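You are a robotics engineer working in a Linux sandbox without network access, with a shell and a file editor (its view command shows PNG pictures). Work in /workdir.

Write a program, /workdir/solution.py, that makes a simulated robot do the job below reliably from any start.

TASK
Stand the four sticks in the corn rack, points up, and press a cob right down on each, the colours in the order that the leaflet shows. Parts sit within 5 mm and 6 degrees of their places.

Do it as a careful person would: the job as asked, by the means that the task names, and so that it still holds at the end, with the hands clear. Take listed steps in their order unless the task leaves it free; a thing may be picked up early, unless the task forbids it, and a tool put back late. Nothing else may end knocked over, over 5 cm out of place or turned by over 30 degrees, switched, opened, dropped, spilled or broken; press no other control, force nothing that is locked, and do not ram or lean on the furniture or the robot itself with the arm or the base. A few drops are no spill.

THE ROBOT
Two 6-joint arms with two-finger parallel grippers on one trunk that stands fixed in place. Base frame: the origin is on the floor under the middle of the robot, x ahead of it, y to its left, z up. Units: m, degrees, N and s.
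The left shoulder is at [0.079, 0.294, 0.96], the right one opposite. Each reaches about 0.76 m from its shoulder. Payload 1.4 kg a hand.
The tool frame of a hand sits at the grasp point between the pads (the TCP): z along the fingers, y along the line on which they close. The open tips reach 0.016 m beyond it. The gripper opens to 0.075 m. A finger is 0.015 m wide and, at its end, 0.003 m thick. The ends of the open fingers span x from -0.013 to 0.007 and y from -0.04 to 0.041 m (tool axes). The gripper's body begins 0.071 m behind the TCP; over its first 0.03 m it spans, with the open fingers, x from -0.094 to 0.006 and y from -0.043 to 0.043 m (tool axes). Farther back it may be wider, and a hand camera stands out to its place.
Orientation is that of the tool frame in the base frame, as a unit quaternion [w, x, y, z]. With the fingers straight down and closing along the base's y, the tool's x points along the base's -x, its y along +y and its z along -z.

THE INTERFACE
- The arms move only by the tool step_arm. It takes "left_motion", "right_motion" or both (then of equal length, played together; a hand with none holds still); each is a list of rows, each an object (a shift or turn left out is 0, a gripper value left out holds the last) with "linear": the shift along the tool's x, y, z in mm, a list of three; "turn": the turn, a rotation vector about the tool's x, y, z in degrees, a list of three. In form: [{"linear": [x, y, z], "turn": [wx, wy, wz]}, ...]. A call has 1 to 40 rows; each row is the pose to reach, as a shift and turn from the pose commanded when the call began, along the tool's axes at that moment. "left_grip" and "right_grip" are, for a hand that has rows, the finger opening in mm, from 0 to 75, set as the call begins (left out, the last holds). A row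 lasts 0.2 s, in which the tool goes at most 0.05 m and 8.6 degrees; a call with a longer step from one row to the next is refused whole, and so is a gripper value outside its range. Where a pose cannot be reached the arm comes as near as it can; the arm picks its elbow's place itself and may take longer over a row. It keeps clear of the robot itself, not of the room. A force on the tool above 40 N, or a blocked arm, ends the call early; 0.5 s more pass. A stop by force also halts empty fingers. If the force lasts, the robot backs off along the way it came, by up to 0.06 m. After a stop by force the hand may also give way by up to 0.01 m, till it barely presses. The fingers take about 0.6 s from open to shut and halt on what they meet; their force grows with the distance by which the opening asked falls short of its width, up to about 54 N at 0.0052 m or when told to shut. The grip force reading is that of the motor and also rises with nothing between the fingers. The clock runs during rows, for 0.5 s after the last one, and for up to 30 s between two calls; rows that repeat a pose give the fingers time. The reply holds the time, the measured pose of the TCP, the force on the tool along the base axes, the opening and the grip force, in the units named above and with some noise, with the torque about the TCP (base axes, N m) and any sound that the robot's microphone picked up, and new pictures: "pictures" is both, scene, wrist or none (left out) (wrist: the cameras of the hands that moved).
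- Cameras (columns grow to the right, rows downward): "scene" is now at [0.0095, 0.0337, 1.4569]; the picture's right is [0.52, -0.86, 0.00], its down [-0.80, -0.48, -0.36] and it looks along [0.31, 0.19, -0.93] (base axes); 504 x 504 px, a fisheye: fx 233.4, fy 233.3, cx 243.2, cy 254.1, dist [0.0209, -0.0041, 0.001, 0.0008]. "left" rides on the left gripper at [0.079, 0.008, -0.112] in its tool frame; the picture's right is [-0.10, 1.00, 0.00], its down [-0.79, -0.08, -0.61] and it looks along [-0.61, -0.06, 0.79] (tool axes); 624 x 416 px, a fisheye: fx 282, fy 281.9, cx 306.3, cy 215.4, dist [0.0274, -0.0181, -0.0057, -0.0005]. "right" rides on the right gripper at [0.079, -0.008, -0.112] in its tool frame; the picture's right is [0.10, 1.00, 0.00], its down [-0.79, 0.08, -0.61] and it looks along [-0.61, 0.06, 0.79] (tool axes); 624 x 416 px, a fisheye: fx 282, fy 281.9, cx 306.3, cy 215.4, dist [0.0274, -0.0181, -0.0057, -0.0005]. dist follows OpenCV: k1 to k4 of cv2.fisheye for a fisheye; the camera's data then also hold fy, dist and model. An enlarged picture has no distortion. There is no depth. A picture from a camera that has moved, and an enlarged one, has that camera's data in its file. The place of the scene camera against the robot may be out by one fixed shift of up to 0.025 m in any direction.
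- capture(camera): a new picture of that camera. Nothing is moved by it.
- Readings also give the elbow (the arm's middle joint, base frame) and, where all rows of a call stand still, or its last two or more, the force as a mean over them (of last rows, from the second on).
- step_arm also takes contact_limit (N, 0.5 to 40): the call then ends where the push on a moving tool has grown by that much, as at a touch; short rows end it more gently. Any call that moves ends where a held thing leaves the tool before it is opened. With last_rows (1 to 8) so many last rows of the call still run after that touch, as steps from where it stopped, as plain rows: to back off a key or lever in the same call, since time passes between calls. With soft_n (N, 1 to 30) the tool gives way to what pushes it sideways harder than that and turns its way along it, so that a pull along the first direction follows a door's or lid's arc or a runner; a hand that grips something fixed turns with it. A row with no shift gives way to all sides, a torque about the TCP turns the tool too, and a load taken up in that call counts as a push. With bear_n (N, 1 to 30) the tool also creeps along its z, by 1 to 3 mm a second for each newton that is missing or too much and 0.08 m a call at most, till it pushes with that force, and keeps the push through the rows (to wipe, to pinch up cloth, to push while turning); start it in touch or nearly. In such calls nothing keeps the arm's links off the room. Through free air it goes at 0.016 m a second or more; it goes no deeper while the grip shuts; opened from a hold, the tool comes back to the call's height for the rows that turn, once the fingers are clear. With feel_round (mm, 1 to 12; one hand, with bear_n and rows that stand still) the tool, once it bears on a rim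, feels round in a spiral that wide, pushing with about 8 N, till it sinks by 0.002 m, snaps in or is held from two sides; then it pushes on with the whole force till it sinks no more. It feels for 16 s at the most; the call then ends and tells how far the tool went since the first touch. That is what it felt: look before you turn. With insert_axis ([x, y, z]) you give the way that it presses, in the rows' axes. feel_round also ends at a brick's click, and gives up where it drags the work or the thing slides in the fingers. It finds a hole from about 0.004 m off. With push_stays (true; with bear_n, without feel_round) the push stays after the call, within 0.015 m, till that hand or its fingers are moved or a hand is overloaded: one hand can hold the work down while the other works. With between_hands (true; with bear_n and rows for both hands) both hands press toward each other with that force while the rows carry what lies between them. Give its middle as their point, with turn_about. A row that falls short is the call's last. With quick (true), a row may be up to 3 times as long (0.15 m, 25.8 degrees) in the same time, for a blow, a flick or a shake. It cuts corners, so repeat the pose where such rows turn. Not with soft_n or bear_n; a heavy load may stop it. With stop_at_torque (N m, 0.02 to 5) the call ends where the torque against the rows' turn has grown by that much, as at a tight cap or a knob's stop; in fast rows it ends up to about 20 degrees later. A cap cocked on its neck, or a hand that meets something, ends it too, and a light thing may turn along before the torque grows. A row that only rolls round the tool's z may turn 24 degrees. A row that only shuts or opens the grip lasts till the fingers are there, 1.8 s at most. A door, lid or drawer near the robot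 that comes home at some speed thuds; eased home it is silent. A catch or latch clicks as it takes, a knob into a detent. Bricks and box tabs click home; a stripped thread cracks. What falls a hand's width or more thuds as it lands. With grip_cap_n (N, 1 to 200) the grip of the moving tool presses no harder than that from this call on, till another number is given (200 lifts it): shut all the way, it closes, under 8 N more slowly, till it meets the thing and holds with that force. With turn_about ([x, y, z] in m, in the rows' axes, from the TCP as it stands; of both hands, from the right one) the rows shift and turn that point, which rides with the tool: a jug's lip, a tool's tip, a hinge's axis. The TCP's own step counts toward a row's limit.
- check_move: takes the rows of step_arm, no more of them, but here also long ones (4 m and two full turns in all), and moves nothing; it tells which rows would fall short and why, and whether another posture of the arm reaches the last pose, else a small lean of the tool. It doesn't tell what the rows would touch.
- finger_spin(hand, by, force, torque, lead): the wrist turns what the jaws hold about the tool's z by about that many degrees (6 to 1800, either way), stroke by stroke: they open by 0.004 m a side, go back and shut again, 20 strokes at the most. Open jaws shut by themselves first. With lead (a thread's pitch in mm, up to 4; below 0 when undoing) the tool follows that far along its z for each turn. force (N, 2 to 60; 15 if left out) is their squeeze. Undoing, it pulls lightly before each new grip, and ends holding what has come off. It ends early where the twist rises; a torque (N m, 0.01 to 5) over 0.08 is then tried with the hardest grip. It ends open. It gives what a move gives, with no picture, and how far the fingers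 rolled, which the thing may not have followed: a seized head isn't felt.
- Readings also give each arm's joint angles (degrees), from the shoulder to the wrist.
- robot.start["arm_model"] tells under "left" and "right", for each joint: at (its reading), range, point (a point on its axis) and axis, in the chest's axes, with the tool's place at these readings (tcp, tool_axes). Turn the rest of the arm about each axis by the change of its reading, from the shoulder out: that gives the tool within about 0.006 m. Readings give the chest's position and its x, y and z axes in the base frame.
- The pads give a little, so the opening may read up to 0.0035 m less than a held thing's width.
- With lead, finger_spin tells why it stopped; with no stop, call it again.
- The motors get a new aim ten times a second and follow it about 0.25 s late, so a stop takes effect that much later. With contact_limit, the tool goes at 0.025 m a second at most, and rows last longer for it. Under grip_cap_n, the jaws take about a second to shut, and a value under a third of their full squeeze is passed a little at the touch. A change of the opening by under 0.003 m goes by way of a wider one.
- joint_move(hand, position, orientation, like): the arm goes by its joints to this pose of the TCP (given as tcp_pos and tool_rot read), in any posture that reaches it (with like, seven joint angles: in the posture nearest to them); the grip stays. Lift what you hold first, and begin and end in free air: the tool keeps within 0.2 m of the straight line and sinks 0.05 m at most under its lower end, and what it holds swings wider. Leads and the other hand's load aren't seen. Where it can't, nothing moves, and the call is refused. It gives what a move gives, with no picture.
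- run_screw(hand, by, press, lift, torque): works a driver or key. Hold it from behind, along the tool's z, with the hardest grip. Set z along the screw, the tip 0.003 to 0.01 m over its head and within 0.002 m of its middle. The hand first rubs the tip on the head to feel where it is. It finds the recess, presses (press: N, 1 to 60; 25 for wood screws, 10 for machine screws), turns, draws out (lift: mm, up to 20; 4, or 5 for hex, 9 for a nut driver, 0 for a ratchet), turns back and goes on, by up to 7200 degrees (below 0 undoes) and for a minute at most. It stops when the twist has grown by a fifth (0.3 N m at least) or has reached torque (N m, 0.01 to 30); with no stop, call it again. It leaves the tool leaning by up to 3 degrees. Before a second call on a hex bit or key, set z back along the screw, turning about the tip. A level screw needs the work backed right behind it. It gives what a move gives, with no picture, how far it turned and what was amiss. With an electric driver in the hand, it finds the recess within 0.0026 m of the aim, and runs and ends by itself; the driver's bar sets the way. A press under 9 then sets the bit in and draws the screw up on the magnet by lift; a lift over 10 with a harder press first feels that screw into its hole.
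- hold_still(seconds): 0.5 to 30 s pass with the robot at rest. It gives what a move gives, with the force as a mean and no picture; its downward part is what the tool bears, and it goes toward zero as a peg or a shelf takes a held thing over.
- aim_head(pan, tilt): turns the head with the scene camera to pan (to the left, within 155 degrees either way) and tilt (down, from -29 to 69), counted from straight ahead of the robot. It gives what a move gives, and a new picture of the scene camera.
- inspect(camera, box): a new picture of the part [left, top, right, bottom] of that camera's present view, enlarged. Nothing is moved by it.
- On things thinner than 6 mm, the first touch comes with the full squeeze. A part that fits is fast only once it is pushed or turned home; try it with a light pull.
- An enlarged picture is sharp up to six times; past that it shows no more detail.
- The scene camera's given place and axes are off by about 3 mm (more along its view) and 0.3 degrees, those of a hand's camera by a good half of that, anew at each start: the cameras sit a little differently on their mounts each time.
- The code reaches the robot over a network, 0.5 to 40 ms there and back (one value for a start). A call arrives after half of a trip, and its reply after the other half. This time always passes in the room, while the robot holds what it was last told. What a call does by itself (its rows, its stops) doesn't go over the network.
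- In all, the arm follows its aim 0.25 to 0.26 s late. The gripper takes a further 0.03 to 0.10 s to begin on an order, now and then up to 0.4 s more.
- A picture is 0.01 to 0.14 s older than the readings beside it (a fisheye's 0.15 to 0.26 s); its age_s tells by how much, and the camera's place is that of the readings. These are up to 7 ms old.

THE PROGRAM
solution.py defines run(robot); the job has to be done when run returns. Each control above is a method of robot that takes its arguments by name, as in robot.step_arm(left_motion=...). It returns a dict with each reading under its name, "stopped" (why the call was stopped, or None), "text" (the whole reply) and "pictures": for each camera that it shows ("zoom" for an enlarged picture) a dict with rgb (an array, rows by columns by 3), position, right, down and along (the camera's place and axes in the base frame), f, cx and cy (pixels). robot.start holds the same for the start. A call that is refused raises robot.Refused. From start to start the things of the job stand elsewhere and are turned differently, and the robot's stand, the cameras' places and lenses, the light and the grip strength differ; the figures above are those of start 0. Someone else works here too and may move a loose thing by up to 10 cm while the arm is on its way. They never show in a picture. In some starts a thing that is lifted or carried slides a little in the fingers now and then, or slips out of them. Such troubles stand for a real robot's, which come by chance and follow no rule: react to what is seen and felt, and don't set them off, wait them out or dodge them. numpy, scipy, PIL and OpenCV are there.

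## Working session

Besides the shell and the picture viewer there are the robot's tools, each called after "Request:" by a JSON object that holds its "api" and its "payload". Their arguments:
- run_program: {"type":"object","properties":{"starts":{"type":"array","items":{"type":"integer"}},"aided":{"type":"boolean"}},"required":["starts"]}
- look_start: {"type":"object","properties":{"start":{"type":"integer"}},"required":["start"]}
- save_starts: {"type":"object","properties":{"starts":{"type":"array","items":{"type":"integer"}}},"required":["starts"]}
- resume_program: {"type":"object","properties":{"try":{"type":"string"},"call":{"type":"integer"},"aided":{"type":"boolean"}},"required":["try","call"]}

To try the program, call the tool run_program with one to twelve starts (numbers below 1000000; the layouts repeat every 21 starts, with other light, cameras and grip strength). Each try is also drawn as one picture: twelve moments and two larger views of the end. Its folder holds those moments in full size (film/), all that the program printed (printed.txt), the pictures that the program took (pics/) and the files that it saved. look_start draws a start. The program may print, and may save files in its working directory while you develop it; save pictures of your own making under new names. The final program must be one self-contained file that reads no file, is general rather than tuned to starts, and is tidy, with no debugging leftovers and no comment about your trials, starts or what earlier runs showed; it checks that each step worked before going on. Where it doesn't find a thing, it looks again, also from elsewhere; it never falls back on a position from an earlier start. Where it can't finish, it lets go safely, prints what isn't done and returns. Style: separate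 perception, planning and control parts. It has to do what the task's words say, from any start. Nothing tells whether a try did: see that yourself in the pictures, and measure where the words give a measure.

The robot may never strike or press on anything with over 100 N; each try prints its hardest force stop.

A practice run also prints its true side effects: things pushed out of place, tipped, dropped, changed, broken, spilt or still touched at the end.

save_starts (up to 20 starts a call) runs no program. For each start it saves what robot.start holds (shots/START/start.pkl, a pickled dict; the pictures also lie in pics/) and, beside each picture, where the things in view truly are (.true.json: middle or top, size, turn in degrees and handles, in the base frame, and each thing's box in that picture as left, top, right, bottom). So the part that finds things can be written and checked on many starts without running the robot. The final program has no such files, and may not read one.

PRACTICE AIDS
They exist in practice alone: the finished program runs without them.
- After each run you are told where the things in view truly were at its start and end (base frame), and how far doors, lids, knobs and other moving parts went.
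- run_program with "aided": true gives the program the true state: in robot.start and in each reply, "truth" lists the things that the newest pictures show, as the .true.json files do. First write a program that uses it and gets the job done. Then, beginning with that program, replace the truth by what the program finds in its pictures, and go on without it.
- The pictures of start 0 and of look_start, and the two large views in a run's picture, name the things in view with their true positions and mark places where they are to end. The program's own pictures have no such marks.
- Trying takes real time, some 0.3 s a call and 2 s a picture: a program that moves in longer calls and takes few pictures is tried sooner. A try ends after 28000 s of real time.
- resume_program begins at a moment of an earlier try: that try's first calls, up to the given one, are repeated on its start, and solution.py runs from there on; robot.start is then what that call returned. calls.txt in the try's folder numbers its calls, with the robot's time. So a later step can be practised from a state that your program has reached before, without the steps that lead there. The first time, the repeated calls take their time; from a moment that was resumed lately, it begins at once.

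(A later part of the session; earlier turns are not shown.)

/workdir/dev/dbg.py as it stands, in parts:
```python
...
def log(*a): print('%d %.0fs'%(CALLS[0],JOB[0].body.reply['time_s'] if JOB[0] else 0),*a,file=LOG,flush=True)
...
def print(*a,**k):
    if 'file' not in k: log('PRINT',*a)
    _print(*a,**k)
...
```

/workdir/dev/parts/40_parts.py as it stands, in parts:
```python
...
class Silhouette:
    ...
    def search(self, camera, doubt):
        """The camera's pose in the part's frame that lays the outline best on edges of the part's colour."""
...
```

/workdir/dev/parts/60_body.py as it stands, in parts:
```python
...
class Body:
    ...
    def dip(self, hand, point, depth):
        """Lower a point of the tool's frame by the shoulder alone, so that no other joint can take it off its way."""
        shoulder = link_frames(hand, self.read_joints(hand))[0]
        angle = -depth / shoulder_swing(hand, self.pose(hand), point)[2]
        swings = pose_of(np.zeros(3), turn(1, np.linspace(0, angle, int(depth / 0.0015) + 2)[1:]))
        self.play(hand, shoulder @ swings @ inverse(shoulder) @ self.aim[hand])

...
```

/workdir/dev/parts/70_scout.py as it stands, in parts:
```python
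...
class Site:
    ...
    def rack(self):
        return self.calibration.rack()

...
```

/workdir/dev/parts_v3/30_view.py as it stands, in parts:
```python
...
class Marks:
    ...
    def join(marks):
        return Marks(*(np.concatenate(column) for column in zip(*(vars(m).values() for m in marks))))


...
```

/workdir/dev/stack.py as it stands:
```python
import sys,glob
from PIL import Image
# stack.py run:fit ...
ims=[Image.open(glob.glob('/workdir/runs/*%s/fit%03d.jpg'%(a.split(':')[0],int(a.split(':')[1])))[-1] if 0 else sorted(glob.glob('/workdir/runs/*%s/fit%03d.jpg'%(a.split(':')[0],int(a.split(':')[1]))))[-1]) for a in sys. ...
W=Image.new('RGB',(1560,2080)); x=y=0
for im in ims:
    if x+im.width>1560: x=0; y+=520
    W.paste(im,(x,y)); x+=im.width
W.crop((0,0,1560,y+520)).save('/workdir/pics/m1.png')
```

```bash
cd /workdir/dev; cat parts/45_table.py; cat t_pick.py; grep -n "outline(" parts/*.py | grep -v "^parts/40"
```

```text
# ======================================================================================
# Perception: what lies on the table, and the leaflet
# ======================================================================================

def flattened(view, image, frame, count, step):
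    """The image as it falls on a frame's xy plane, in a square of count pixels around its origin."""
    corners = np.array([[0, 0], [count, 0], [count, count], [0, count]], np.float32)
    pixels = view.project(apply(frame, np.c_[(corners - count / 2) * step, np.zeros(4)]))
    mapping = cv2.getPerspectiveTransform(corners, pixels.astype(np.float32))
    return cv2.warpPerspective(image.astype(np.float32), mapping, (count, count), flags=cv2.WARP_INVERSE_MAP | 1)


def evidence(view, colour, scale):
    """From 0 to 1 for each pixel: how much it looks like a part of this colour, at so many pixels for a metre.

    The pale ones need more than their tint: a stick is a bright line, and the white cob has kernels.
    """
    tone = tones(view.raw, max((0.0006 if colour == "wood" else 0.002) * scale, 0.6))
    like = likeness(tone, colour)
    if colour == "wood":
        disc = cv2.getStructuringElement(cv2.MORPH_ELLIPSE, (int(0.006 * scale) * 2 + 1,) * 2)
        return like * np.clip(cv2.morphologyEx(tone[..., 2], cv2.MORPH_TOPHAT, disc) / 0.3, 0, 1)
    if colour == "white":
        fine = tones(view.raw, max(0.0008 * scale, 0.7))[..., 2]
        dy, dx = (slope * 0.001 * scale for slope in np.gradient(fine))
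        xx, xy, yy = (cv2.GaussianBlur(product, (0, 0), 0.003 * scale) for product in (dx * dx, dx * dy, dy * dy))
        grain = np.sqrt(np.maximum((xx + yy) / 2 - np.hypot((xx - yy) / 2, xy), 0))
        return like * np.clip(grain / 0.008 - 0.5, 0, 1)
    return like


def spot_parts(view, colour, around, radius):
    """Parts of one colour that seem to lie near a point and at its height; they may be the wrong way round."""
    shape = shape_of(colour)
    step = min(shape.radius / 2.5, 0.003)
    count = int((2 * radius + shape.length) / step)
    length, width, aside = (round(size / step) for size in (0.48 * shape.length, 1.3 * shape.radius, 2 * shape.radius))
    image = evidence(view, colour, view.focal / np.linalg.norm(around - view.eye))
    found = []
    for angle in np.arange(0, 180, 3 if shape is STICK else 6) * DEG:
        frame = pose_of(around, turn(2, angle))
        half = cv2.blur(flattened(view, image, frame, count, step), (length, width))
        half = np.maximum(half - np.maximum(np.roll(half, aside, 0), np.roll(half, -aside, 0)), 0)
        score = np.sqrt(np.roll(half, length // 2, 1) * np.roll(half, -length // 2, 1))
        for row, column in np.argwhere((score > 0.38) & (score == cv2.dilate(score, np.ones((aside, length))))):
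            middle = apply(frame, np.array([column - count / 2, row - count / 2, 0]) * step)
            found.append((score[row, column], middle, angle))
    parts = []
    for score, middle, angle in sorted(found, key=lambda item: -item[0]):
        if np.linalg.norm(middle - around) < radius and all(distance_to_part(middle, part) > shape.radius for part in parts):
            parts.append(Part(shape, part_pose(middle - shape.length / 2 * heading(angle), heading(angle)), colour))
    return parts


def confirm_part(views, spotted, hidden, thorough=False):
    """A lying part, the right way round and fitted to its outline in the first view; None if that isn't there.

    A thorough look also tries whether it is propped up at one end, and so nearer than it seemed.
    """
    shape, camera = spotted.shape, views[0].camera
    enough = 0.82 if shape is STICK else 0.68

    def best_fit(parts, shift, swivel):
        parts += [replace(part, pose=part_pose(part.at(shape.length), -part.axis)) for part in parts]
        doubt = pose_doubt(shift, np.array(swivel) * DEG, shape.length / 2)
        return max((Fit(views, [Guess(part, doubt)], hidden) for part in parts), key=Fit.merit)

    fit = best_fit([spotted], [0.008, 0.003, 0.008], [4, 3])
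    if thorough and fit.agreement() < 0.9:
        toward = (views[-1].eye - spotted.ends) / (views[-1].eye - spotted.ends)[:, 2:]
        propped = [spotted.ends + np.array(rises)[:, None] * toward for rises in ((0.005, 0.035), (0.035, 0.005))]
        propped = [replace(spotted, pose=part_pose(ends.mean(0) - shape.length / 2 * unit(ends[1] - ends[0]),
                                                   ends[1] - ends[0])) for ends in propped]
        fit = max(fit, best_fit(propped, [0.012, 0.005, 0.012], [5, 7]), key=Fit.merit)
    if fit.agreement(camera) < enough:
        return None
    pose = fit.pose(camera)
    return replace(spotted, pose=part_pose(pose[:3, 3], pose[:3, 2]), merit=fit.merit() / len(fit.found()))


def right_edge(view, inside):
    """The y at which the table ends, going to the right from a point on it."""
    ahead, aside = np.meshgrid(np.linspace(-0.12, 0.05, 20), np.arange(-0.3, -0.7, -0.005))
    pixels = view.project(np.stack([inside[0] + ahead, aside, np.full_like(aside, inside[2])], -1))
    brown = np.nan_to_num(view.sample(pixels, likeness(tones(view.raw, 1.0), "table")))
    return aside[np.argmin(np.append((brown > 0.3).mean(1)[:-1] > 0.25, False)), 0]


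def find_leaflet(view, rack):
    """Pose of the leaflet, found by the racks printed on it and fitted to its edges; or None."""
    real = cv2.dilate(view.mask(apply(rack, RACK_CORNERS)), np.ones((9, 9)))
    printed = np.argwhere(cv2.erode((greenness(view.rgb) > 0.025) * (1 - real), np.ones((3, 3))))[:, ::-1]
    if len(printed) < 100:
        return None
    middle = np.array([0, 0.4 * LEAFLET_SIZE[1], 0])
    seen = view.on_level(np.percentile(printed, [3, 97], axis=0).mean(0), rack[2, 3] + middle[1] * np.sin(LEAFLET_SLOPE))
    following = np.roll(LEAFLET_CORNERS, -1, 0)
    points = np.linspace(LEAFLET_CORNERS, following, 32, axis=1)[:, 1:-1].reshape(-1, 3)
    outward = np.repeat(unit(np.cross(following - LEAFLET_CORNERS, Z)), 30, 0)
    image = tones(view.raw, 0.8)

    def sheets(moves):
        rot = turn(2, moves[..., 2] - np.pi / 2) @ turn(0, LEAFLET_SLOPE)
        return pose_of(seen + moves * [1, 1, 0], rot) @ pose_of(-middle)

    def merit(moves):
        pixels, beyond = (view.project(apply(sheets(moves), p)) for p in (points, points + 0.005 * outward))
        return edges_merit(image, pixels, beyond - pixels, "paper").mean(1)

    move, best = seek(merit, np.diag([0.025, 0.025, 12 * DEG]) ** 2)
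    return sheets(move) if best > 0.25 else None


def read_order(view, leaflet):
    """The colours, from left to right, in the leaflet's drawing of the rack from above; or None."""
    green = cv2.morphologyEx((greenness(view.rgb) > 0.04).astype(np.uint8), cv2.MORPH_CLOSE, np.ones((3, 3)))
    contours, family = cv2.findContours(green, cv2.RETR_CCOMP, cv2.CHAIN_APPROX_NONE)
    tone = tones(view.raw, 0.8)
    tints = np.array([TINTS[colour] for colour in COB_COLOURS])
    for k, drawing in enumerate(contours):
        discs = [cv2.minEnclosingCircle(hole) for hole, (*_, parent) in zip(contours, family[0])
                 if parent == k and cv2.contourArea(hole) > max(0.015 * cv2.contourArea(drawing), 20)]
        if len(discs) != len(COB_COLOURS):
            continue
        discs.sort(key=lambda disc: view.rays(disc[0]) @ leaflet[:3, 0])
        spread = heading(np.arange(40) * 2.4)[:, :2] * np.sqrt(np.linspace(0, 0.4, 40))[:, None]
        seen = np.array([view.sample(middle + radius * spread, tone)[:, :2].mean(0) for middle, radius in discs])
        costs = np.sum(((seen[:, None] - tints[:, :2]) / tints[:, 2:]) ** 2, -1)
        ranked = sorted((costs[range(len(discs)), order].sum(), order) for order in itertools.permutations(range(len(discs))))
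        if ranked[1][0] > ranked[0][0] + 6:
            return [COB_COLOURS[k] for k in ranked[0][1]]
    return None
exec(open('/workdir/dev/ld.py').read())
import re
FITS=[]; _F=Fit.__init__
def _f(s,*a): _F(s,*a); FITS.append(s)
Fit.__init__=_f
ims=[]; show=sys.argv[1]=='show'
for spec in sys.argv[2:]:
    run,only=(spec.split(':')+[None])[:2]; run='032_start'+run
    for l in open('/workdir/runs/%s/log.txt'%run):
        m=re.match(r'(\d+) \S+ supply (\w+) (\d)',l)
        if m: state='%s%s_%s'%(m[2],m[3],m[1])
        m=re.match(r'(\d+) \S+\s+find (\w+)',l)
        if m: call,colour=int(m[1]),m[2]
        m=re.match(r'(\d+) \S+ pick (\w+)',l)
        if not m or (only and call!=int(only)): continue
        hand=m[2]; job=loadstate(run,state); site=job.site; site.missed=[]
        calls=[int(k.split()[0]) for k in open('/workdir/runs/%s/calls.txt'%run) if 'inspect' in k]
        sv=loadview(run,picof(run,max(c for c in calls if c<=call)),job); hv=loadview(run,picof(run,min(c for c in calls if c>call)),job)(hand)
        old=site.known(colour)[0]; parts=site.parts_in(sv,colour,old.middle,SEARCH_RADIUS)
        if not parts: print(run,call,colour,'NOT IN SCENE'); continue
        part=min(parts,key=lambda p:np.linalg.norm(hv.project(p.middle)-hv.centre) if len(parts)>1 and 0 else np.linalg.norm(p.middle-old.middle))
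        balls=arm_balls(hand,hv.joints+job.body.calibration.joint_errors(hand,hv.joints),0.075)
        def hidden(view,p,pts): return site.room(without=[q for q in site.lying if np.linalg.norm(q.middle-p.middle)<0.03]).hides(view.eye,pts)|hidden_by_balls(view.eye,pts,*balls)
        FITS.clear(); t=time.time(); seen=confirm_part([hv,sv],part,hidden,True); best=max(FITS,key=Fit.merit)
        print(run[-3:],call,colour,len(parts),(part.middle*1000).round(),'->',seen and '%s rise %.0f ends %.0f'%((seen.middle*1000).round(),np.arcsin(seen.axis[2])/DEG,1000*np.linalg.norm(seen.ends-part.ends,axis=1).max()),'| %.2f %.2f/%d |'%(best.agreement(hand),best.agreement('scene'),best.silhouettes[sv,best.guesses[0]].exposure),' '.join('%.2f'%f.merit() for f in FITS),'%.1fs'%(time.time()-t),flush=True)
        if show: ims+=[show_fit(best,v) for v in (hv,sv)]
if show: sheet(ims,4)
```

```bash
cd /workdir/runs; for r in 120 121 113 110 109; do echo "== $r"; grep -B9 -m1 "PRINT stick" 033_start$r/log.txt | cut -c1-220; done
```

```text
== 120
209 243s pick right stick .
216 252s   approach right [1.2 0.4 3.4] [ 0.   0.2 -0.5]
218 254s   reach right . -> [ 0.7 -0.1  0. ] F [-4.  -1.6  1.5]
219 255s   close_on right stick -> 0.0052
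223 258s     fit011 r m0.54 stick 0.72/96 [-2.7  0.2 -0.1 -0.1  1.2] views
223 258s     fit012 r m0.74 stick 0.87/94 [-6.5  0.8 37.8 -0.3  9.9] views
223 258s pass_over right .
234 270s     fit013 rl m0.62 stick 0.89/37 0.00/204 [-8.9 -1.1  5.3 -1.5  5.8] views [ 0.  0. -0.] [0. 0. 0.]
234 270s     fit014 lr m1.30 stick 0.81/206 1.00/29 [ 10.2   0.2 -33.6  -0.1  -8.3] views [2.7 1.6 0.5] [ 0.8  1.4 -2.2]
234 270s PRINT stick 2: the stick has slid too far to be passed as planned
== 121
219 265s   reach right . -> [-1.6 -1.6  1. ] F [-0.3  1.   1.6]
220 266s   close_on right stick -> 0.0054
224 268s     fit015 r m0.39 stick 0.81/145 [ 0.8  3.2  0.4 -0.1  0.1] views
224 268s     fit016 r m0.48 stick 0.61/148 [  8.6   3.4 -46.8  -0.9 -32.5] views
224 268s     fit017 r m0.61 stick 0.61/145 [-63.5   7.2 -49.6   2.6  34.8] views
224 268s pass_over right .
225 268s   CHECK: right hand would fall short: row 31 (row 31: the arm can't take that pose from this posture; short by 0.002 m and 217.0 degrees; another posture of the arm reaches the last pose)
226 268s   CHECK: right hand would fall short: row 31 (row 31: the arm can't take that pose from this posture; short by 0.002 m and 217.0 degrees; another posture of the arm reaches the last pose)
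227 268s   CHECK: right hand would fall short: row 31 (row 31: the arm can't take that pose from this posture; short by 0.002 m and 217.0 degrees; another posture of the arm reaches the last pose)
227 268s PRINT stick 2: no free path for the right arm
== 113
214 242s   reach right . -> [ 1.6  1.6 -0.5] F [-4.2 -1.6  1.4]
215 243s   close_on right stick -> 0.0055
219 246s     fit011 r m0.52 stick 0.71/100 [-3.2  0.   0.9  0.3  1.1] views
219 246s     fit012 r m0.69 stick 0.70/96 [-13.1  -0.   33.1   0.1  11.8] views
219 246s     fit013 r m0.70 stick 0.80/96 [-6.1  0.3 42.9 -0.1 10.9] views
219 246s pass_over right .
230 258s     fit014 rl m0.31 stick 0.00/0 0.54/206 [ 2.2 -0.   0.6 -0.1 -9.2] views [ 0.  -0.9  0.6] [-1.2 -0.2  0. ]
230 258s     fit015 lr m0.46 stick 0.81/205 0.00/0 [ 10.8   0.1 -35.9  -0.3  -9.5] views [-0.3  2.6 -0.1] [ 0.2 -1.6 -2. ]
230 258s     fit016 rl m0.64 stick 0.00/0 0.81/205 [ 11.6   0.1 -39.3  -0.1  -9.5] views [ 0.  -0.6 -0.8] [-0.1  1.  -0.1]
230 258s PRINT stick 2: the stick has slid too far to be passed as planned
== 110
281 320s   reach right . -> [ 2.1 -2.  -1.5] F [ 0.3 -0.8  2.1]
282 321s   close_on right stick -> 0.0054
286 323s     fit015 r m0.40 stick 0.72/90 [-2.   0.6  0.7 -0.   0.2] views
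286 323s     fit016 r m0.64 stick 0.77/90 [-7.2  1.  39.7  0.5  3.2] views
286 323s     fit017 r m0.66 stick 0.80/90 [  6.3   1.7  49.5   1.  -11.3] views
286 323s pass_over right .
297 338s     fit018 rl m0.26 stick 0.00/0 0.51/227 [-4.5 -0.  -6.3  0.3 12.7] views [ 0.5  0.1 -3.9] [3.7 1.7 0. ]
297 338s     fit019 lr m0.33 stick 0.65/228 0.00/0 [-14.8  -0.6 -29.    0.4  12.9] views [1.3 1.6 0.2] [ 0.2 -0.9 -2. ]
297 338s     fit020 rl m0.58 stick 0.00/0 0.85/228 [-19.6  -2.5 -44.    0.3  13. ] views [-1.1 -0.7 -1.1] [ 0.6  1.2 -0.9]
297 338s PRINT stick 1: the stick has slid too far to be passed as planned
== 109
297 349s   reach right . -> [ 0.2  1.9 -0.9] F [-3.6 -1.   0.4]
298 350s   close_on right stick -> 0.0057
302 352s     fit019 r m0.54 stick 0.67/100 [-3.6 -1.   2.3 -0.4  0.3] views
302 352s     fit020 r m0.70 stick 0.75/96 [-12.4  -0.8  32.3  -1.2  12.4] views
302 352s     fit021 r m0.72 stick 0.80/97 [-7.7 -0.2 39.2 -0.8 10.8] views
302 352s pass_over right .
313 366s     fit022 rl m0.66 stick 0.72/32 0.00/207 [-2.7  1.   0.7  0.6  1.2] views [-0. -0.  0.] [0. 0. 0.]
313 366s     fit023 lr m1.32 stick 0.79/206 1.00/26 [ 12.6   0.6 -31.9   0.7  -9.4] views [1.6 1.8 1.3] [ 1.7  0.4 -1.9]
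313 366s     fit024 rl m0.69 stick 0.88/33 0.00/206 [-15.4  -0.4  -2.1   0.2   6.9] views [ 0.  0. -0.] [0. 0. 0.]
313 366s PRINT stick 2: the stick has slid too far to be passed as planned
```

```bash
cd /workdir/runs; sed -n '/supply stick 3/,/PRINT/p' 033_start123/log.txt | head -52 | cut -c1-200
```

```text
489 570s supply stick 3 real 1245s
490 570s   find wood -> [[566, -146, 755]]
496 579s     fit035 rs m1.30 stick 1.00/240 1.00/132 [-2.1  1.3 -1.4 -0.1 -0. ] views [-2.2 -0.4  0. ] [-0.1  0.  -0. ]
496 579s     fit036 rs m1.13 stick 0.92/240 0.91/129 [-2.9 -1.8  7.5 -0.1  0.3] views [-2.2  0.6  0.3] [-0.1  0.1  0.1]
496 579s   look_again stick right -> 5.1 at [ 562.6 -144.5  758.3] rise 1
496 579s pick right stick .
505 591s   approach right [-1.4 -0.5  1.2] [2.6 0.8 1.3] [-0.2 -0.5  1.3]
507 593s   reach right . -> [ 1.  -0.  -0.5] F [-5.1 -1.6  0.7]
508 594s   close_on right stick -> 0.0059
512 596s     fit037 r m0.48 stick 0.87/99 [-1.5 -0.1  0.1 -0.   0.4] views
512 596s pass_over right .
523 611s     fit038 rl m1.25 stick 0.97/101 0.97/214 [-1.   0.3  0.9 -0.1  0.7] views [-0.1  1.  -1.2] [ 1.7  0.2 -0.1]
528 617s   approach left [-0.3 -1.  -2.1]
530 619s   reach left . -> [-1.4 -0.9 -2.1] F [-3.6  2.2 -1.3]
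531 620s   close_on left stick -> 0.0057
538 624s     fit039 lr m1.26 stick 0.99/196 0.99/199 [ 0.3 -0.3 -0.6  0.2  0.3] views [ 2.3 -0.3  0.6] [ 0.9  1.4 -1.2]
538 624s set_in left 3 stick .
553 642s     fit040 lr* m1.42 stick 0.99/200 0.97/199 [-0.6  0.3 -0.3 -0.2  0.1] views [2.5 1.7 0.6] [-1.7  1.  -1. ]
553 642s   take_aim left 3 . . False -> offset [-3.7  3.6 26.4] tilt 0.9 doubt 3.86 grip [ -0.4  -0.3 110.8] truth [0.75, -0.031, 0.877] tilt 1
561 655s   approach left [-0.3  0.2  3.6] [ 2.2 -0.9  9.3] [ 0.2 -0.5 -1.6] [ 0.2 -0.3 -0.1]
565 658s     fit041 lr* m1.34 stick 0.99/198 0.96/201 [ 0.1  1.1  0.9 -0.1  0. ] views [ 3.   0.9 -1.4] [-1.7  1.2 -1.2]
565 658s   take_aim left 3 . . False -> offset [-2.4  1.6  8.7] tilt 0.3 doubt 3.84 grip [ -0.5  -1.6 109.9] truth [0.749, -0.032, 0.859] tilt 0
573 671s   approach left [ 0.8 -0.6  2.4] [-1.1  0.4 -1.4] [-1.   0.6 -4.5] [ 1.8 -1.1  8.3]
578 673s     fit042 lr*s m1.33 stick 0.99/196 0.96/198 0.00/0 [ 0.   2.6  0.5  0.1 -0. ] views [ 3.4  1.  -2.4] [-1.6  1.2 -1.1] [-0.  0. -0.]
578 673s   take_aim left 3 . . False -> offset [-3.5  1.5  1.7] tilt 0.6 doubt 3.82 grip [ -0.5  -4.1 109.5] truth [0.747, -0.032, 0.852] tilt 0
582 681s   CHECK: left hand would fall short: row 2.. (row 2: the arm is stretched; short by 0.009 m and 1.0 degrees; no clear posture reaches the last pose from here)
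583 682s   approach left [ 3.2 -3.1 -2.4]
588 684s     fit043 lr*s* m1.43 stick 0.99/192 0.98/192 0.00/0 [ 0.3 -0.2  0.2 -0.2 -0.1] views [ 2.9 -0.7 -2.4] [-0.3  0.3  0.1] [ 0.6  0.3 -0. ]
588 684s   take_aim left 3 . . False -> offset [-2.3  3.1 10. ] tilt 0.3 doubt 4.29 grip [ -0.7  -4.2 109.2] truth [0.746, -0.032, 0.861] tilt 0
592 691s   CHECK: left hand would fall short: row 1.. (row 1: the arm is stretched; short by 0.01 m and 1.0 degrees; no clear posture reaches the last pose from here)
592 691s   approach left [ 2.2 -3.1 -0.6]
597 693s     fit044 lr*s* m1.39 stick 0.98/192 0.97/199 0.00/0 [ 0.2  1.4  0.4 -0.1  0.1] views [ 0.5  0.5 -3.2] [-0.1  2.1 -0. ] [ 0.6  0.3 -0. ]
597 693s   take_aim left 3 . . False -> offset [-5.8  1.6 11.1] tilt 0.1 doubt 3.68 grip [ -1.1  -5.7 108.9] truth [0.746, -0.032, 0.861] tilt 0
601 699s   CHECK: left hand would fall short: row 1.. (row 1: the arm is stretched; short by 0.016 m and 1.0 degrees; no clear posture reaches the last pose from here)
601 699s   approach left [ 5.5 -1.4 -1.8]
606 701s     fit045 lr*s* m2.23 stick 0.98/191 0.96/193 1.00/25 [ 0.1  0.8  0.4  0.5 -0.1] views [ 1.1 -0.5 -2.9] [-0.7  0.8 -0.6] [ 0.6  0.2 -0. ]
606 701s   take_aim left 3 . . False -> offset [-5.7  2.4 11.1] tilt 0.6 doubt 0.92 grip [ -1.1  -5.6 108.5] truth [0.747, -0.032, 0.861] tilt 0
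607 701s   CHECK: left hand would fall short: row 1.. (row 1: the arm is stretched; short by 0.015 m and 1.0 degrees; no clear posture reaches the last pose from here)
607 701s   approach left [ 4.8 -1.9 -4.6]
612 706s     fit046 lr*s* m1.42 stick 0.99/191 0.99/191 0.00/0 [ 0.1 -0.8 -0.3 -0.  -0.2] views [ 2.7 -1.1 -2.2] [-0.8  0.9 -0.7] [ 0.6  0.3 -0. ]
612 706s   take_aim left 3 . . False -> offset [-3.4  3.8 10.9] tilt 0.6 doubt 4.07 grip [ -0.9  -4.9 108.9] truth [0.747, -0.032, 0.861] tilt 0
616 711s   CHECK: left hand would fall short: row 1.. (row 1: the arm is stretched; short by 0.016 m and 1.0 degrees; no clear posture reaches the last pose from here)
616 711s   approach left [ 3.2 -3.6 -1.4]
621 713s     fit047 lr*s* m1.37 stick 0.99/191 0.97/198 0.00/0 [ 0.3  0.1  0.3 -0.5 -0.1] views [ 1.5 -0.1 -2.9] [ 0.5  1.8 -0.2] [ 0.6  0.3 -0. ]
621 713s   take_aim left 3 . . False -> offset [-5.   3.  11.8] tilt 0.4 doubt 3.75 grip [ -1.   -5.9 108.5] truth [0.747, -0.032, 0.862] tilt 1
625 718s   CHECK: left hand would fall short: row 1.. (row 1: the arm is stretched; short by 0.016 m and 1.0 degrees; no clear posture reaches the last pose from here)
625 718s   approach left [ 4.5 -2.8 -2.6]
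630 720s     fit048 lr*s* m1.43 stick 0.99/191 1.00/192 0.00/0 [ 0.2 -0.   0.1  0.2 -0.1] views [ 2.5 -0.9 -2.5] [-1.3  0.8 -1. ] [ 0.6  0.3 -0. ]
630 720s   take_aim left 3 . . False -> offset [-3.8  4.1 11.8] tilt 0.6 doubt 3.92 grip [ -1.   -5.5 108.4] truth [0.747, -0.032, 0.862] tilt 1
634 724s   CHECK: left hand would fall short: row 1.. (row 1: the arm is stretched; short by 0.015 m and 1.0 degrees; no clear posture reaches the last pose from here)
634 724s   approach left [ 3.3 -3.9 -2.5]
639 727s     fit049 lr*s* m1.41 stick 0.99/191 0.99/193 0.00/0 [-0.2 -0.2 -0.1 -0.  -0. ] views [ 2.5 -0.8 -2.6] [ 0.3  1.6 -0.4] [ 0.6  0.3 -0. ]
```

```bash
cd /workdir/dev; python3 stack.py 033_start123:41 033_start123:44; sed -n '/^def find_hole/,/^def /p' parts/30_view.py; sed -n '150,267p' parts/50_room.py
```

```text
def find_hole(view, hole):
    """Marks for the dark mouth of an empty hole that should lie at a point, or None."""
    rim = view.project(hole + HOLE_RADIUS * heading(np.linspace(0, 2 * np.pi, 24))).astype(np.float32)
    if not np.isfinite(view.sample(rim)).all():
        return None
    ground = cv2.morphologyEx(view.rgb, cv2.MORPH_CLOSE, np.ones((int(np.ptp(rim, axis=0).max()) + 4,) * 2))
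    dark = (view.rgb[..., 0] < 0.6 * ground[..., 0]) & (greenness(ground) > 0.015)
    _, _, stats, middles = cv2.connectedComponentsWithStats(dark.astype(np.uint8))
    moves = slopes(lambda six: view.project(hole, view.pose @ nudge(six)), np.zeros(6))
    misses = middles - view.project(hole)
    strangeness = np.sum(misses @ np.linalg.inv(moves @ view.doubt @ moves.T) * misses, 1)
    strangeness += (np.log(stats[:, cv2.CC_STAT_AREA] / max(cv2.contourArea(rim), 1)) / 0.12) ** 2
    strangeness += (np.log(stats[:, cv2.CC_STAT_WIDTH] / (np.ptp(rim[:, 0]) + 1)) / 0.1) ** 2
    if strangeness.min() > 25:
        return None
    error = 0.3 + 0.01 * np.ptp(rim[:, 0])
    return Marks(np.tile(hole, (2, 1)), np.tile(middles[strangeness.argmin()], (2, 1)), np.eye(2), np.full(2, 1 / error))


def aim_at_rack(view, camera, reach):
            vias = vias[out & back]
            return [vias[np.argmin(cost(start, vias) + cost(vias, goal))], goal]
        leaving += list(vias[out])
        arriving += list(vias[back])
    if arriving:
        arriving = np.array(arriving)
        for first in sorted(leaving, key=lambda q: cost(start, q))[:25]:
            seconds = arriving[passable(first, arriving)]
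            if len(seconds):
                return [first, seconds[np.argmin(cost(first, seconds) + cost(seconds, goal))], goal]
    return None


CAMERA_SEAT = {hand: np.array([0.079, 0.008 * SIGN[hand], -0.112]) for hand in HANDS}
CAMERA_TILT = 37.7 * DEG        # between the tool's z and the hand camera's axis


def viewpoint(hand, target, distance, azimuth, elevation, ahead=17 * DEG, roll=0.0):
    """Tool pose whose camera sees the target from there, by the given angle ahead of its axis."""
    sight = tool_axes(azimuth, elevation, roll)
    rot = sight @ turn(1, CAMERA_TILT - ahead)
    return pose_of(target - sight[..., 2] * np.asarray(distance)[..., None] - rot @ CAMERA_SEAT[hand], rot)


def unlike(postures, count=4):
    """The first few postures, leaving out those that are much like an earlier one."""
    kept = []
    for q in postures:
        if len(kept) < count and all(np.abs(q - other).max() > 15 * DEG for other in kept):
            kept.append(q)
    return kept


def survey_postures(room, hand, rack, count):
    """Postures, as unlike each other as can be, from which a hand's camera sees the whole rack."""
    random = np.random.default_rng(1)
    n = 3000
    target = apply(rack, RACK_HEIGHT * Z)
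    ahead = target - ARM_ROOT[hand]
    distance = random.uniform(0.24, 0.5, n)
    poses = viewpoint(hand, target + random.normal(0, [0.04, 0.04, 0], (n, 3)), distance,
                      np.arctan2(ahead[1], ahead[0]) + random.uniform(-45, 45, n) * DEG,
                      random.uniform(28, 70, n) * DEG, roll=random.uniform(-50, 50, n) * DEG)
    q = solve_joints(hand, poses)
    seen = apply(inverse(poses), apply(rack, RACK_CORNERS)) - CAMERA_SEAT[hand]
    rise = np.arctan2(seen[..., 0], seen[..., 2]) + CAMERA_TILT
    good = ((joint_room(q) > 6 * DEG) & (room.clearance(hand, q, WIDE_OPEN) > 0.05)
            & (rise.min(1) > -3 * DEG) & (rise.max(1) < 36 * DEG)
            & (angle_between(seen, turn(1, -CAMERA_TILT) @ Z).max(1) < 44 * DEG))
    if good.sum() < count:
        raise Trouble(f"the {hand} hand cannot look at the rack")
    q, distance, rise = q[good], distance[good], rise[good]
    chosen = [np.argmin(np.abs(rise - 18 * DEG).max(1) + np.abs(distance - 0.42) + 0.2 * np.abs(q[:, 4:]).sum(1))]
    while len(chosen) < count:
        chosen.append(np.linalg.norm(q[:, None] - q[chosen], axis=-1).min(1).argmax())
    tour, left = [chosen[0]], chosen[1:]
    while left:
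        tour.append(min(left, key=lambda k: np.abs(q[k] - q[tour[-1]]).max()))
        left.remove(tour[-1])
    return q[tour]


def overhead_postures(room, hand, spot):
    """Postures from which a hand's camera looks down on a spot of the table; the steepest first."""
    distance, elevation, aside = combinations((0.3, 0.36, 0.42), np.arange(80, 34, -5) * DEG, (0, -0.4, 0.4))
    azimuth = np.arctan2(*(spot - ARM_ROOT[hand])[1::-1]) + aside
    q = solve_joints(hand, viewpoint(hand, spot, distance, azimuth, elevation))
    q = q[np.argsort(np.abs(aside) - elevation)]
    return unlike(q[(joint_room(q) > 5 * DEG) & (room.clearance(hand, q, WIDE_OPEN) > 0.04)])


def watch_postures(room, hand, vital, wanted, eyes):
    """Postures from which a hand's camera sees the vital points, and most of the wanted ones, from a new side."""
    random = np.random.default_rng(4)
    n = 6000
    target = vital.mean(0)
    azimuth, distance = random.uniform(-120, 120, n) * DEG, random.uniform(0.18, 0.55, n)
    elevation, roll = random.uniform(11, 45, n) * DEG, random.normal(0, 8, n) * DEG
    poses = viewpoint(hand, target, distance, azimuth, elevation, random.uniform(12, 26, n) * DEG, roll)
    q = solve_joints(hand, poses)
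    novelty = np.min([np.abs(np.sin(azimuth - np.arctan2(*(target - eye)[1::-1]))) for eye in eyes], 0)
    merit = novelty - 1.2 * distance - 0.5 * elevation - 0.3 * np.abs(roll)
    chosen = np.flatnonzero(joint_room(q) > 5 * DEG)
    chosen = chosen[room.clearance(hand, q[chosen], WIDE_OPEN) > 0.035]
    points = np.r_[vital, wanted]
    ranking = {}
    for k in chosen[np.argsort(-merit[chosen])]:
        eye = apply(poses[k], CAMERA_SEAT[hand])
        lines = eye + np.linspace(0, 1.4, 90)[:, None, None] * (vital - eye)
        if any((distance_to_part(lines if part.shape is STICK else lines[:64], part) < 0.01).any()
               for part in room.parts):
            continue
        hidden = (hidden_by_balls(eye, points, room.other_arm[0], room.other_arm[1] + 0.004)
                  | hidden_by_balls(eye, points, *carried(poses[k], hand_balls(WIDE_OPEN))) | room.hides(eye, points))
        if not hidden[:len(vital)].any():
            ranking[k] = merit[k] - 0.5 * hidden.mean()
        if len(ranking) >= 60:
            break
    return unlike(q[sorted(ranking, key=ranking.get, reverse=True)])


def plan_retreat(room, hand, pose, opening, load=None, distance=0.07):
    """Tool pose to draw back to in a straight line, with the fingers sliding along what lies between them."""
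    ways = turn(1, np.arange(-90, 91, 10) * DEG) @ -Z @ pose[:3, :3].T
    ways = np.r_[ways, [Z]] if load else ways
    steps = np.linspace(0, distance, 8)[:, None, None] * ways
    q = solve_joints(hand, shifted(pose, steps))
    gaps = room.gaps(hand, q, opening, load)
    scraping = np.minimum(gaps - np.minimum(gaps[0], 0.015), 0).min((0, 2))
    merit = (np.minimum(gaps[-1].min(-1), 0.04) + 3 * scraping + 0.3 * np.minimum(joint_room(q[1:]).min(0), 3 * DEG)
             + (0.03 if load else 0.005) * ways[:, 2])
    return shifted(pose, steps[-1, merit.argmax()])


PARK = {"left": solve_joints("left", pose_of([0.24, 0.42, 1.0], tool_axes(25 * DEG, 85 * DEG))),
        "right": solve_joints("right", pose_of([0.24, -0.3, 1.0], tool_axes(0.0, 85 * DEG)))}
```

View /workdir/pics/m1.png

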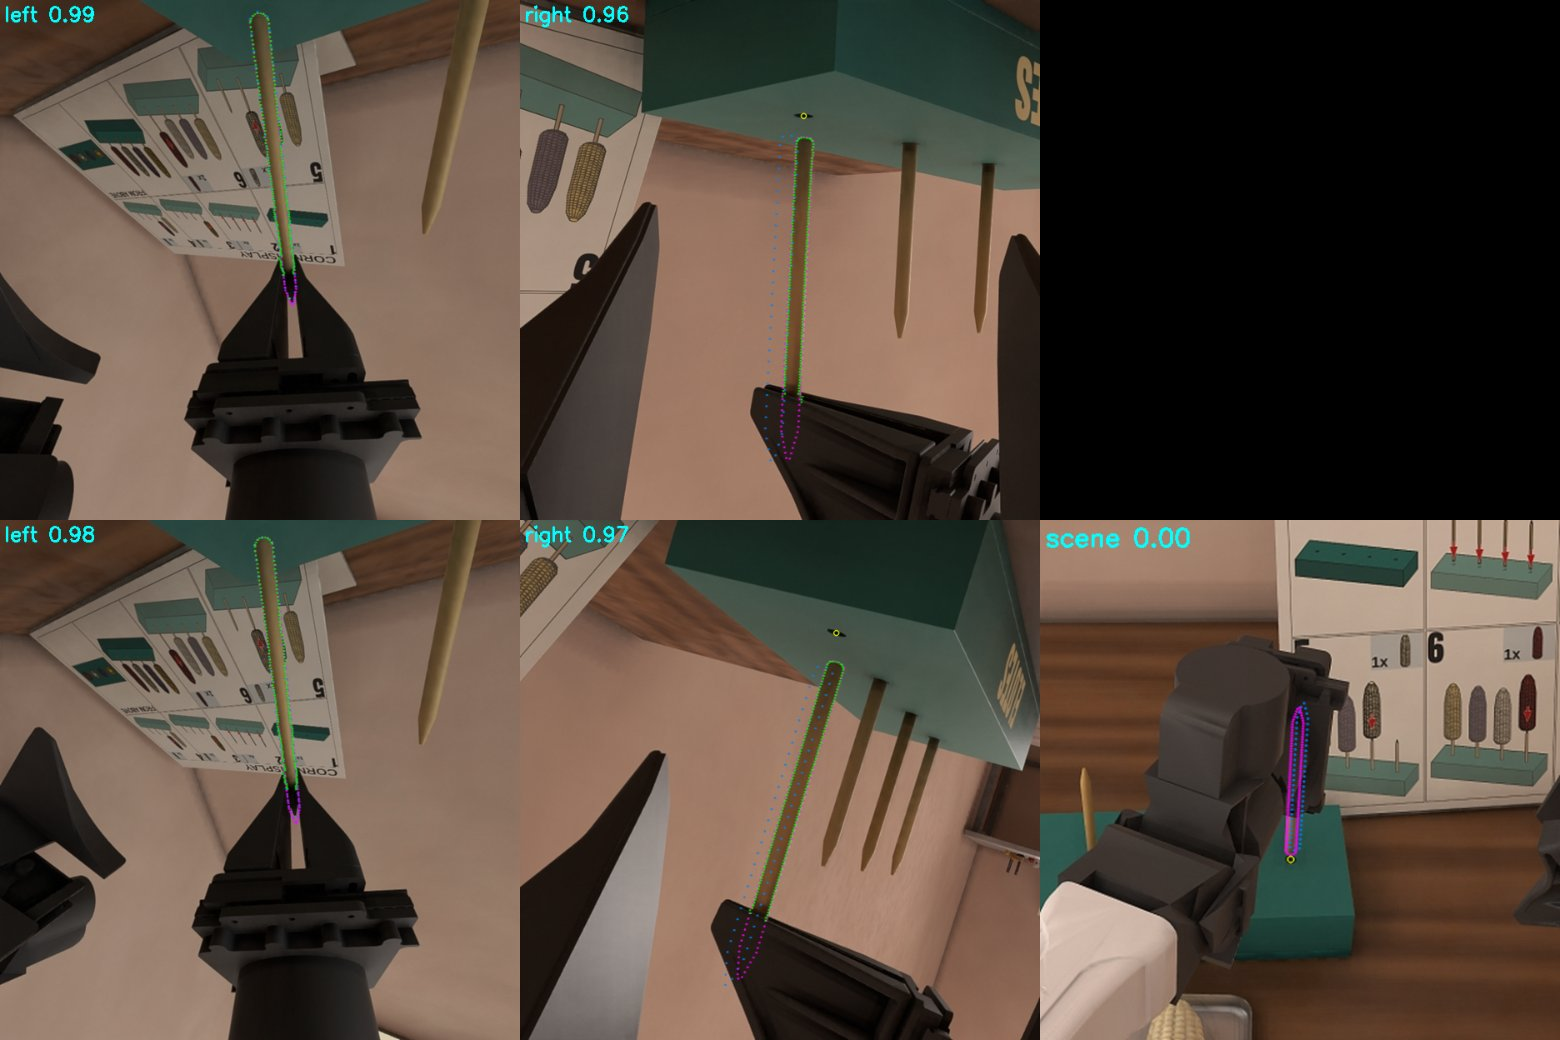

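```bash
cd /workdir/dev; cat > tab.py <<'EOF'
import re,glob,sys,numpy as np
for f in sorted(glob.glob('/workdir/runs/%s*/log.txt'%sys.argv[1])):
    rows=[];cur=None
    for l in open(f):
        m=re.search(r'rack \[\s*(\S+)\s+(\S+).*?\] (?:yaw )?(\S+)',l)
        if m: rack=[float(x) for x in m.groups()]
        m=re.search(r'set_in (\w+) (\d) (.*?) \.',l)
        if m:
            n=int(m[2]); a=np.radians(rack[2]); h=np.array(rack[:2])+(-105+70*n)*np.array([np.cos(a),np.sin(a)])
            cur=dict(h=m[1],n=n,p=m[3],st=np.linalg.norm(h-[60,300*(1 if m[1]=='left' else -1)]),seq='',d=[],v=set()); rows.append(cur)
        if cur is None: continue
        m=re.search(r'fit\d+ (\S+) m',l)
        if m: last=m[1]
        m=re.search(r'take_aim.*offset \[(.*?)\].*doubt (\S+) grip \[(.*?)\]',l)
        if m: cur['seq']+='.'; cur['d'].append(float(m[2])); cur['g']=m[3].split()[2]; cur['v'].add(last); cur['off']=m[1]
        m=re.search(r'dip.*\[(.*?)\]',l)
        if m: dip=m[1]
        if ' enter ' in l: cur['seq']+=('+' if 'True' in l else 'x')+'(%s|%s)'%(','.join(cur['off'].split()[:2]),','.join(dip.split()))
    for r in rows:
        if sys.argv[2] in r['p'] and (len(sys.argv)<4 or 'x' in r['seq'] or r['seq'].count('.')>12): print(f.split('/')[-2][9:],r['h'][0],r['n'],'%.0f'%r['st'],'g',r.get('g'),'d%.1f'%np.median(r['d']),'/'.join(sorted(r['v'])),r['seq'])
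EOF
python3 tab.py 033 stick
```

```text
Traceback (most recent call last):
  File "/workdir/dev/tab.py", line 6, in <module>
    if m: rack=[float(x) for x in m.groups()]
                ~~~~~^^^
ValueError: could not convert string to float: '163.9]'
```

```bash
cd /workdir/dev; sed -i 's/rack \\\[\\s\*(\\S+)\\s+(\\S+)\.\*?\\\] (?:yaw )?(\\S+)/rack \\[\\s*([-\\d.]+)\\s+([-\\d.]+).*?\\] (?:yaw )?([-\\d.]+)/' tab.py; python3 tab.py 033 stick
```

```text
109 l 0 639 g 98.2 d0.3 l*r*/lr* ...x(-0.2,-0.7|0.8,0.7,-0.8).....x(-0.4,0.7|0.1,-0.8,-0.3)...+(-0.,-0.3|-0.2,0.2,-2.4)
109 l 1 645 g 89.4 d0.4 l*r* ..+(-0.5,-0.3|-0.6,0.,-1.6)
109 l 2 659 g 87.9 d0.3 l*r* ..x(-0.2,0.1|-0.3,0.6,-0.)...+(0.1,-0.3|0.3,-0.,-2.1)
109 l 3 680 g 108.2 d2.0 l*r*s*/lr* ....+(-0.1,0.4|-0.3,-0.2,-1.9)
110 l 3 556 g 99.9 d0.3 l*r* ......+(-0.1,-0.3|-0.,0.6,-0.2)
110 l 0 722 g 77. d3.0 l*r/l*r*s*/l*rs* .....+(-0.3,-0.2|-0.3,0.9,-0.7)
110 l 1 658 g 99.3 d0.4 l*r* ..+(-0.,0.5|-0.4,0.2,-3.9)
110 l 2 595 g 89.7 d0.4 l*r* ....+(-0.2,0.3|-0.2,0.8,-0.8)
113 l 0 585 g 99.8 d0.3 l*r* ...+(-0.,-0.|-0.6,0.3,-2.8)
113 l 1 597 g 91.3 d0.3 l*r* ....+(-0.6,0.3|-0.7,0.7,-1.2)
113 l 2 617 g 87.2 d0.3 l*r* ..+(0.2,0.2|0.1,0.6,-1.3)
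113 l 3 644 g 99.4 d0.3 l*r* ..+(0.2,-0.3|-0.4,0.2,-4.1)
118 l 0 639 g 99.5 d0.4 l*r* ...+(0.,0.4|-0.5,0.7,-0.)
118 l 1 650 g 80.6 d0.3 l*r* ..x(-0.4,0.2|0.2,0.6,-0.3)....+(0.8,-0.2|0.4,-0.3,-0.2)
118 l 2 668 g 88.9 d0.3 l*r* .....+(-0.7,-0.1|-0.7,0.9,-1.3)
118 l 3 693 g 98.5 d0.3 l*r* .....+(0.4,0.8|1.3,1.5,-0.9)
119 l 0 547 g 85.7 d0.3 l*r* ...+(-0.,-0.2|0.3,0.8,-1.1)
119 l 1 554 g 79.3 d0.3 l*r* ...+(0.4,-0.6|-0.2,0.6,-2.6)
119 l 2 570 g 97.1 d0.3 l*r* ...+(0.7,0.2|0.,0.4,-2.6)
119 l 3 594 g 86.9 d0.3 l*r* ..+(-0.3,0.1|-0.3,0.5,-2.7)
120 l 0 540 g 96.9 d0.4 l*r* ...+(0.,-0.1|-0.5,0.3,-2.5)
120 l 1 554 g 91.1 d0.3 l*r* ...+(0.,-0.3|0.5,0.2,-1.5)
120 l 2 577 g 100.1 d0.4 l*r* ..+(-0.5,0.2|-1.,-0.7,-1.)
120 l 3 606 g 96.8 d0.3 l*r* ...+(-0.5,0.|-0.6,0.1,-2.6)
121 l 0 578 g 82.5 d0.4 l*r* ...+(0.1,-0.1|-0.3,-0.5,-1.6)
121 l 1 589 g 80.4 d0.5 l*r* ..+(-0.1,0.|-0.8,0.2,-3.6)
121 l 2 608 g 76.1 d0.4 l*r* ..+(0.1,-0.2|-0.,0.,-2.4)
121 r 3 656 g 96.1 d0.3 r*l* ...x(-0.1,0.2|0.6,0.4,-0.6)..+(0.3,-0.4|0.4,-0.7,-0.7)
122 l 0 655 g 99. d0.3 l*r* ...+(-0.1,-0.4|0.7,0.,-1.7)
122 l 1 676 g 110.8 d0.3 l*r*/lr* ......+(0.2,-0.|0.2,0.3,-1.5)
122 l 2 703 g 108.2 d0.3 l*r/l*r*/l*r*s*/l*rs* ....x(0.5,0.5|1.8,1.6,-0.4).........+(0.3,0.|0.1,0.2,-1.)
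122 r 3 678 g 75.8 d0.3 r*l* ...+(-0.2,0.4|-0.4,-0.3,-1.5)
123 l 0 685 g 108.1 d0.3 l*r*/lr* ....x(-0.1,0.5|0.3,0.2,-0.9)...+(0.2,0.5|-0.1,0.3,-3.6)
123 l 1 703 g 109.2 d0.3 l*r*/lr* .....+(-0.6,-0.3|-0.3,-0.1,-1.2)
123 l 2 728 g 112.3 d0.6 lr*/lr*s* .....+(-0.4,0.1|0.,0.7,-2.1)
123 l 3 759 g 108.5 d3.8 lr*/lr*s/lr*s* ..........
123 l 3 759 g 109.1 d3.9 lr*/lr*s*/lrs ..........
123 r 3 739 g 100.8 d0.4 r*l* ..+(0.1,-0.4|-0.6,-0.7,-0.6)
124 l 0 655 g 98.6 d0.3 l*r* ...+(-0.2,-0.2|0.1,-0.1,-1.6)
124 l 1 676 g 108. d0.3 l*r* ....+(0.,0.4|-0.3,0.3,-1.7)
124 l 2 703 g 110.5 d0.3 l*r*/lr* ....+(-0.8,-0.|-0.2,0.8,-0.1)
124 r 3 686 g 78.1 d0.3 r*l* .....+(0.1,0.2|0.,-1.6,-3.9)
125 l 0 701 g 110.8 d0.3 l*r*/lr* ....x(0.3,0.2|1.4,0.9,-0.7)...x(0.6,0.3|0.3,0.,-0.8)...+(-0.1,-0.7|-0.2,-0.2,-2.4)
125 l 1 713 g 111.9 d0.4 l*r*/l*r*s*/lr*/lr*s* ...x(0.6,-0.3|1.1,0.6,-0.7).....+(-0.1,-0.1|-0.5,0.1,-3.7)
125 l 2 731 g 109.5 d0.3 l*r*/lr* ...+(-0.,0.5|0.,0.8,-4.2)
125 r 3 740 g 98.9 d0.3 r*l* ..x(0.3,0.1|0.6,0.1,-0.8)..+(-0.2,-0.1|0.2,0.7,-2.4)
129 l 0 697 g 106.7 d0.4 l*r* ..+(-0.1,-0.5|-0.2,0.4,-2.2)
129 l 1 712 g 111.3 d0.3 l*r*/lr* ...+(-0.3,0.6|-0.,0.7,-1.9)
129 l 2 733 g 107.6 d0.3 l*r*/lr* ....+(0.3,-0.|0.9,0.2,0.5)
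129 r 3 738 g 98.4 d0.3 r*l* ...+(0.,0.4|1.7,-0.2,1.2)
```

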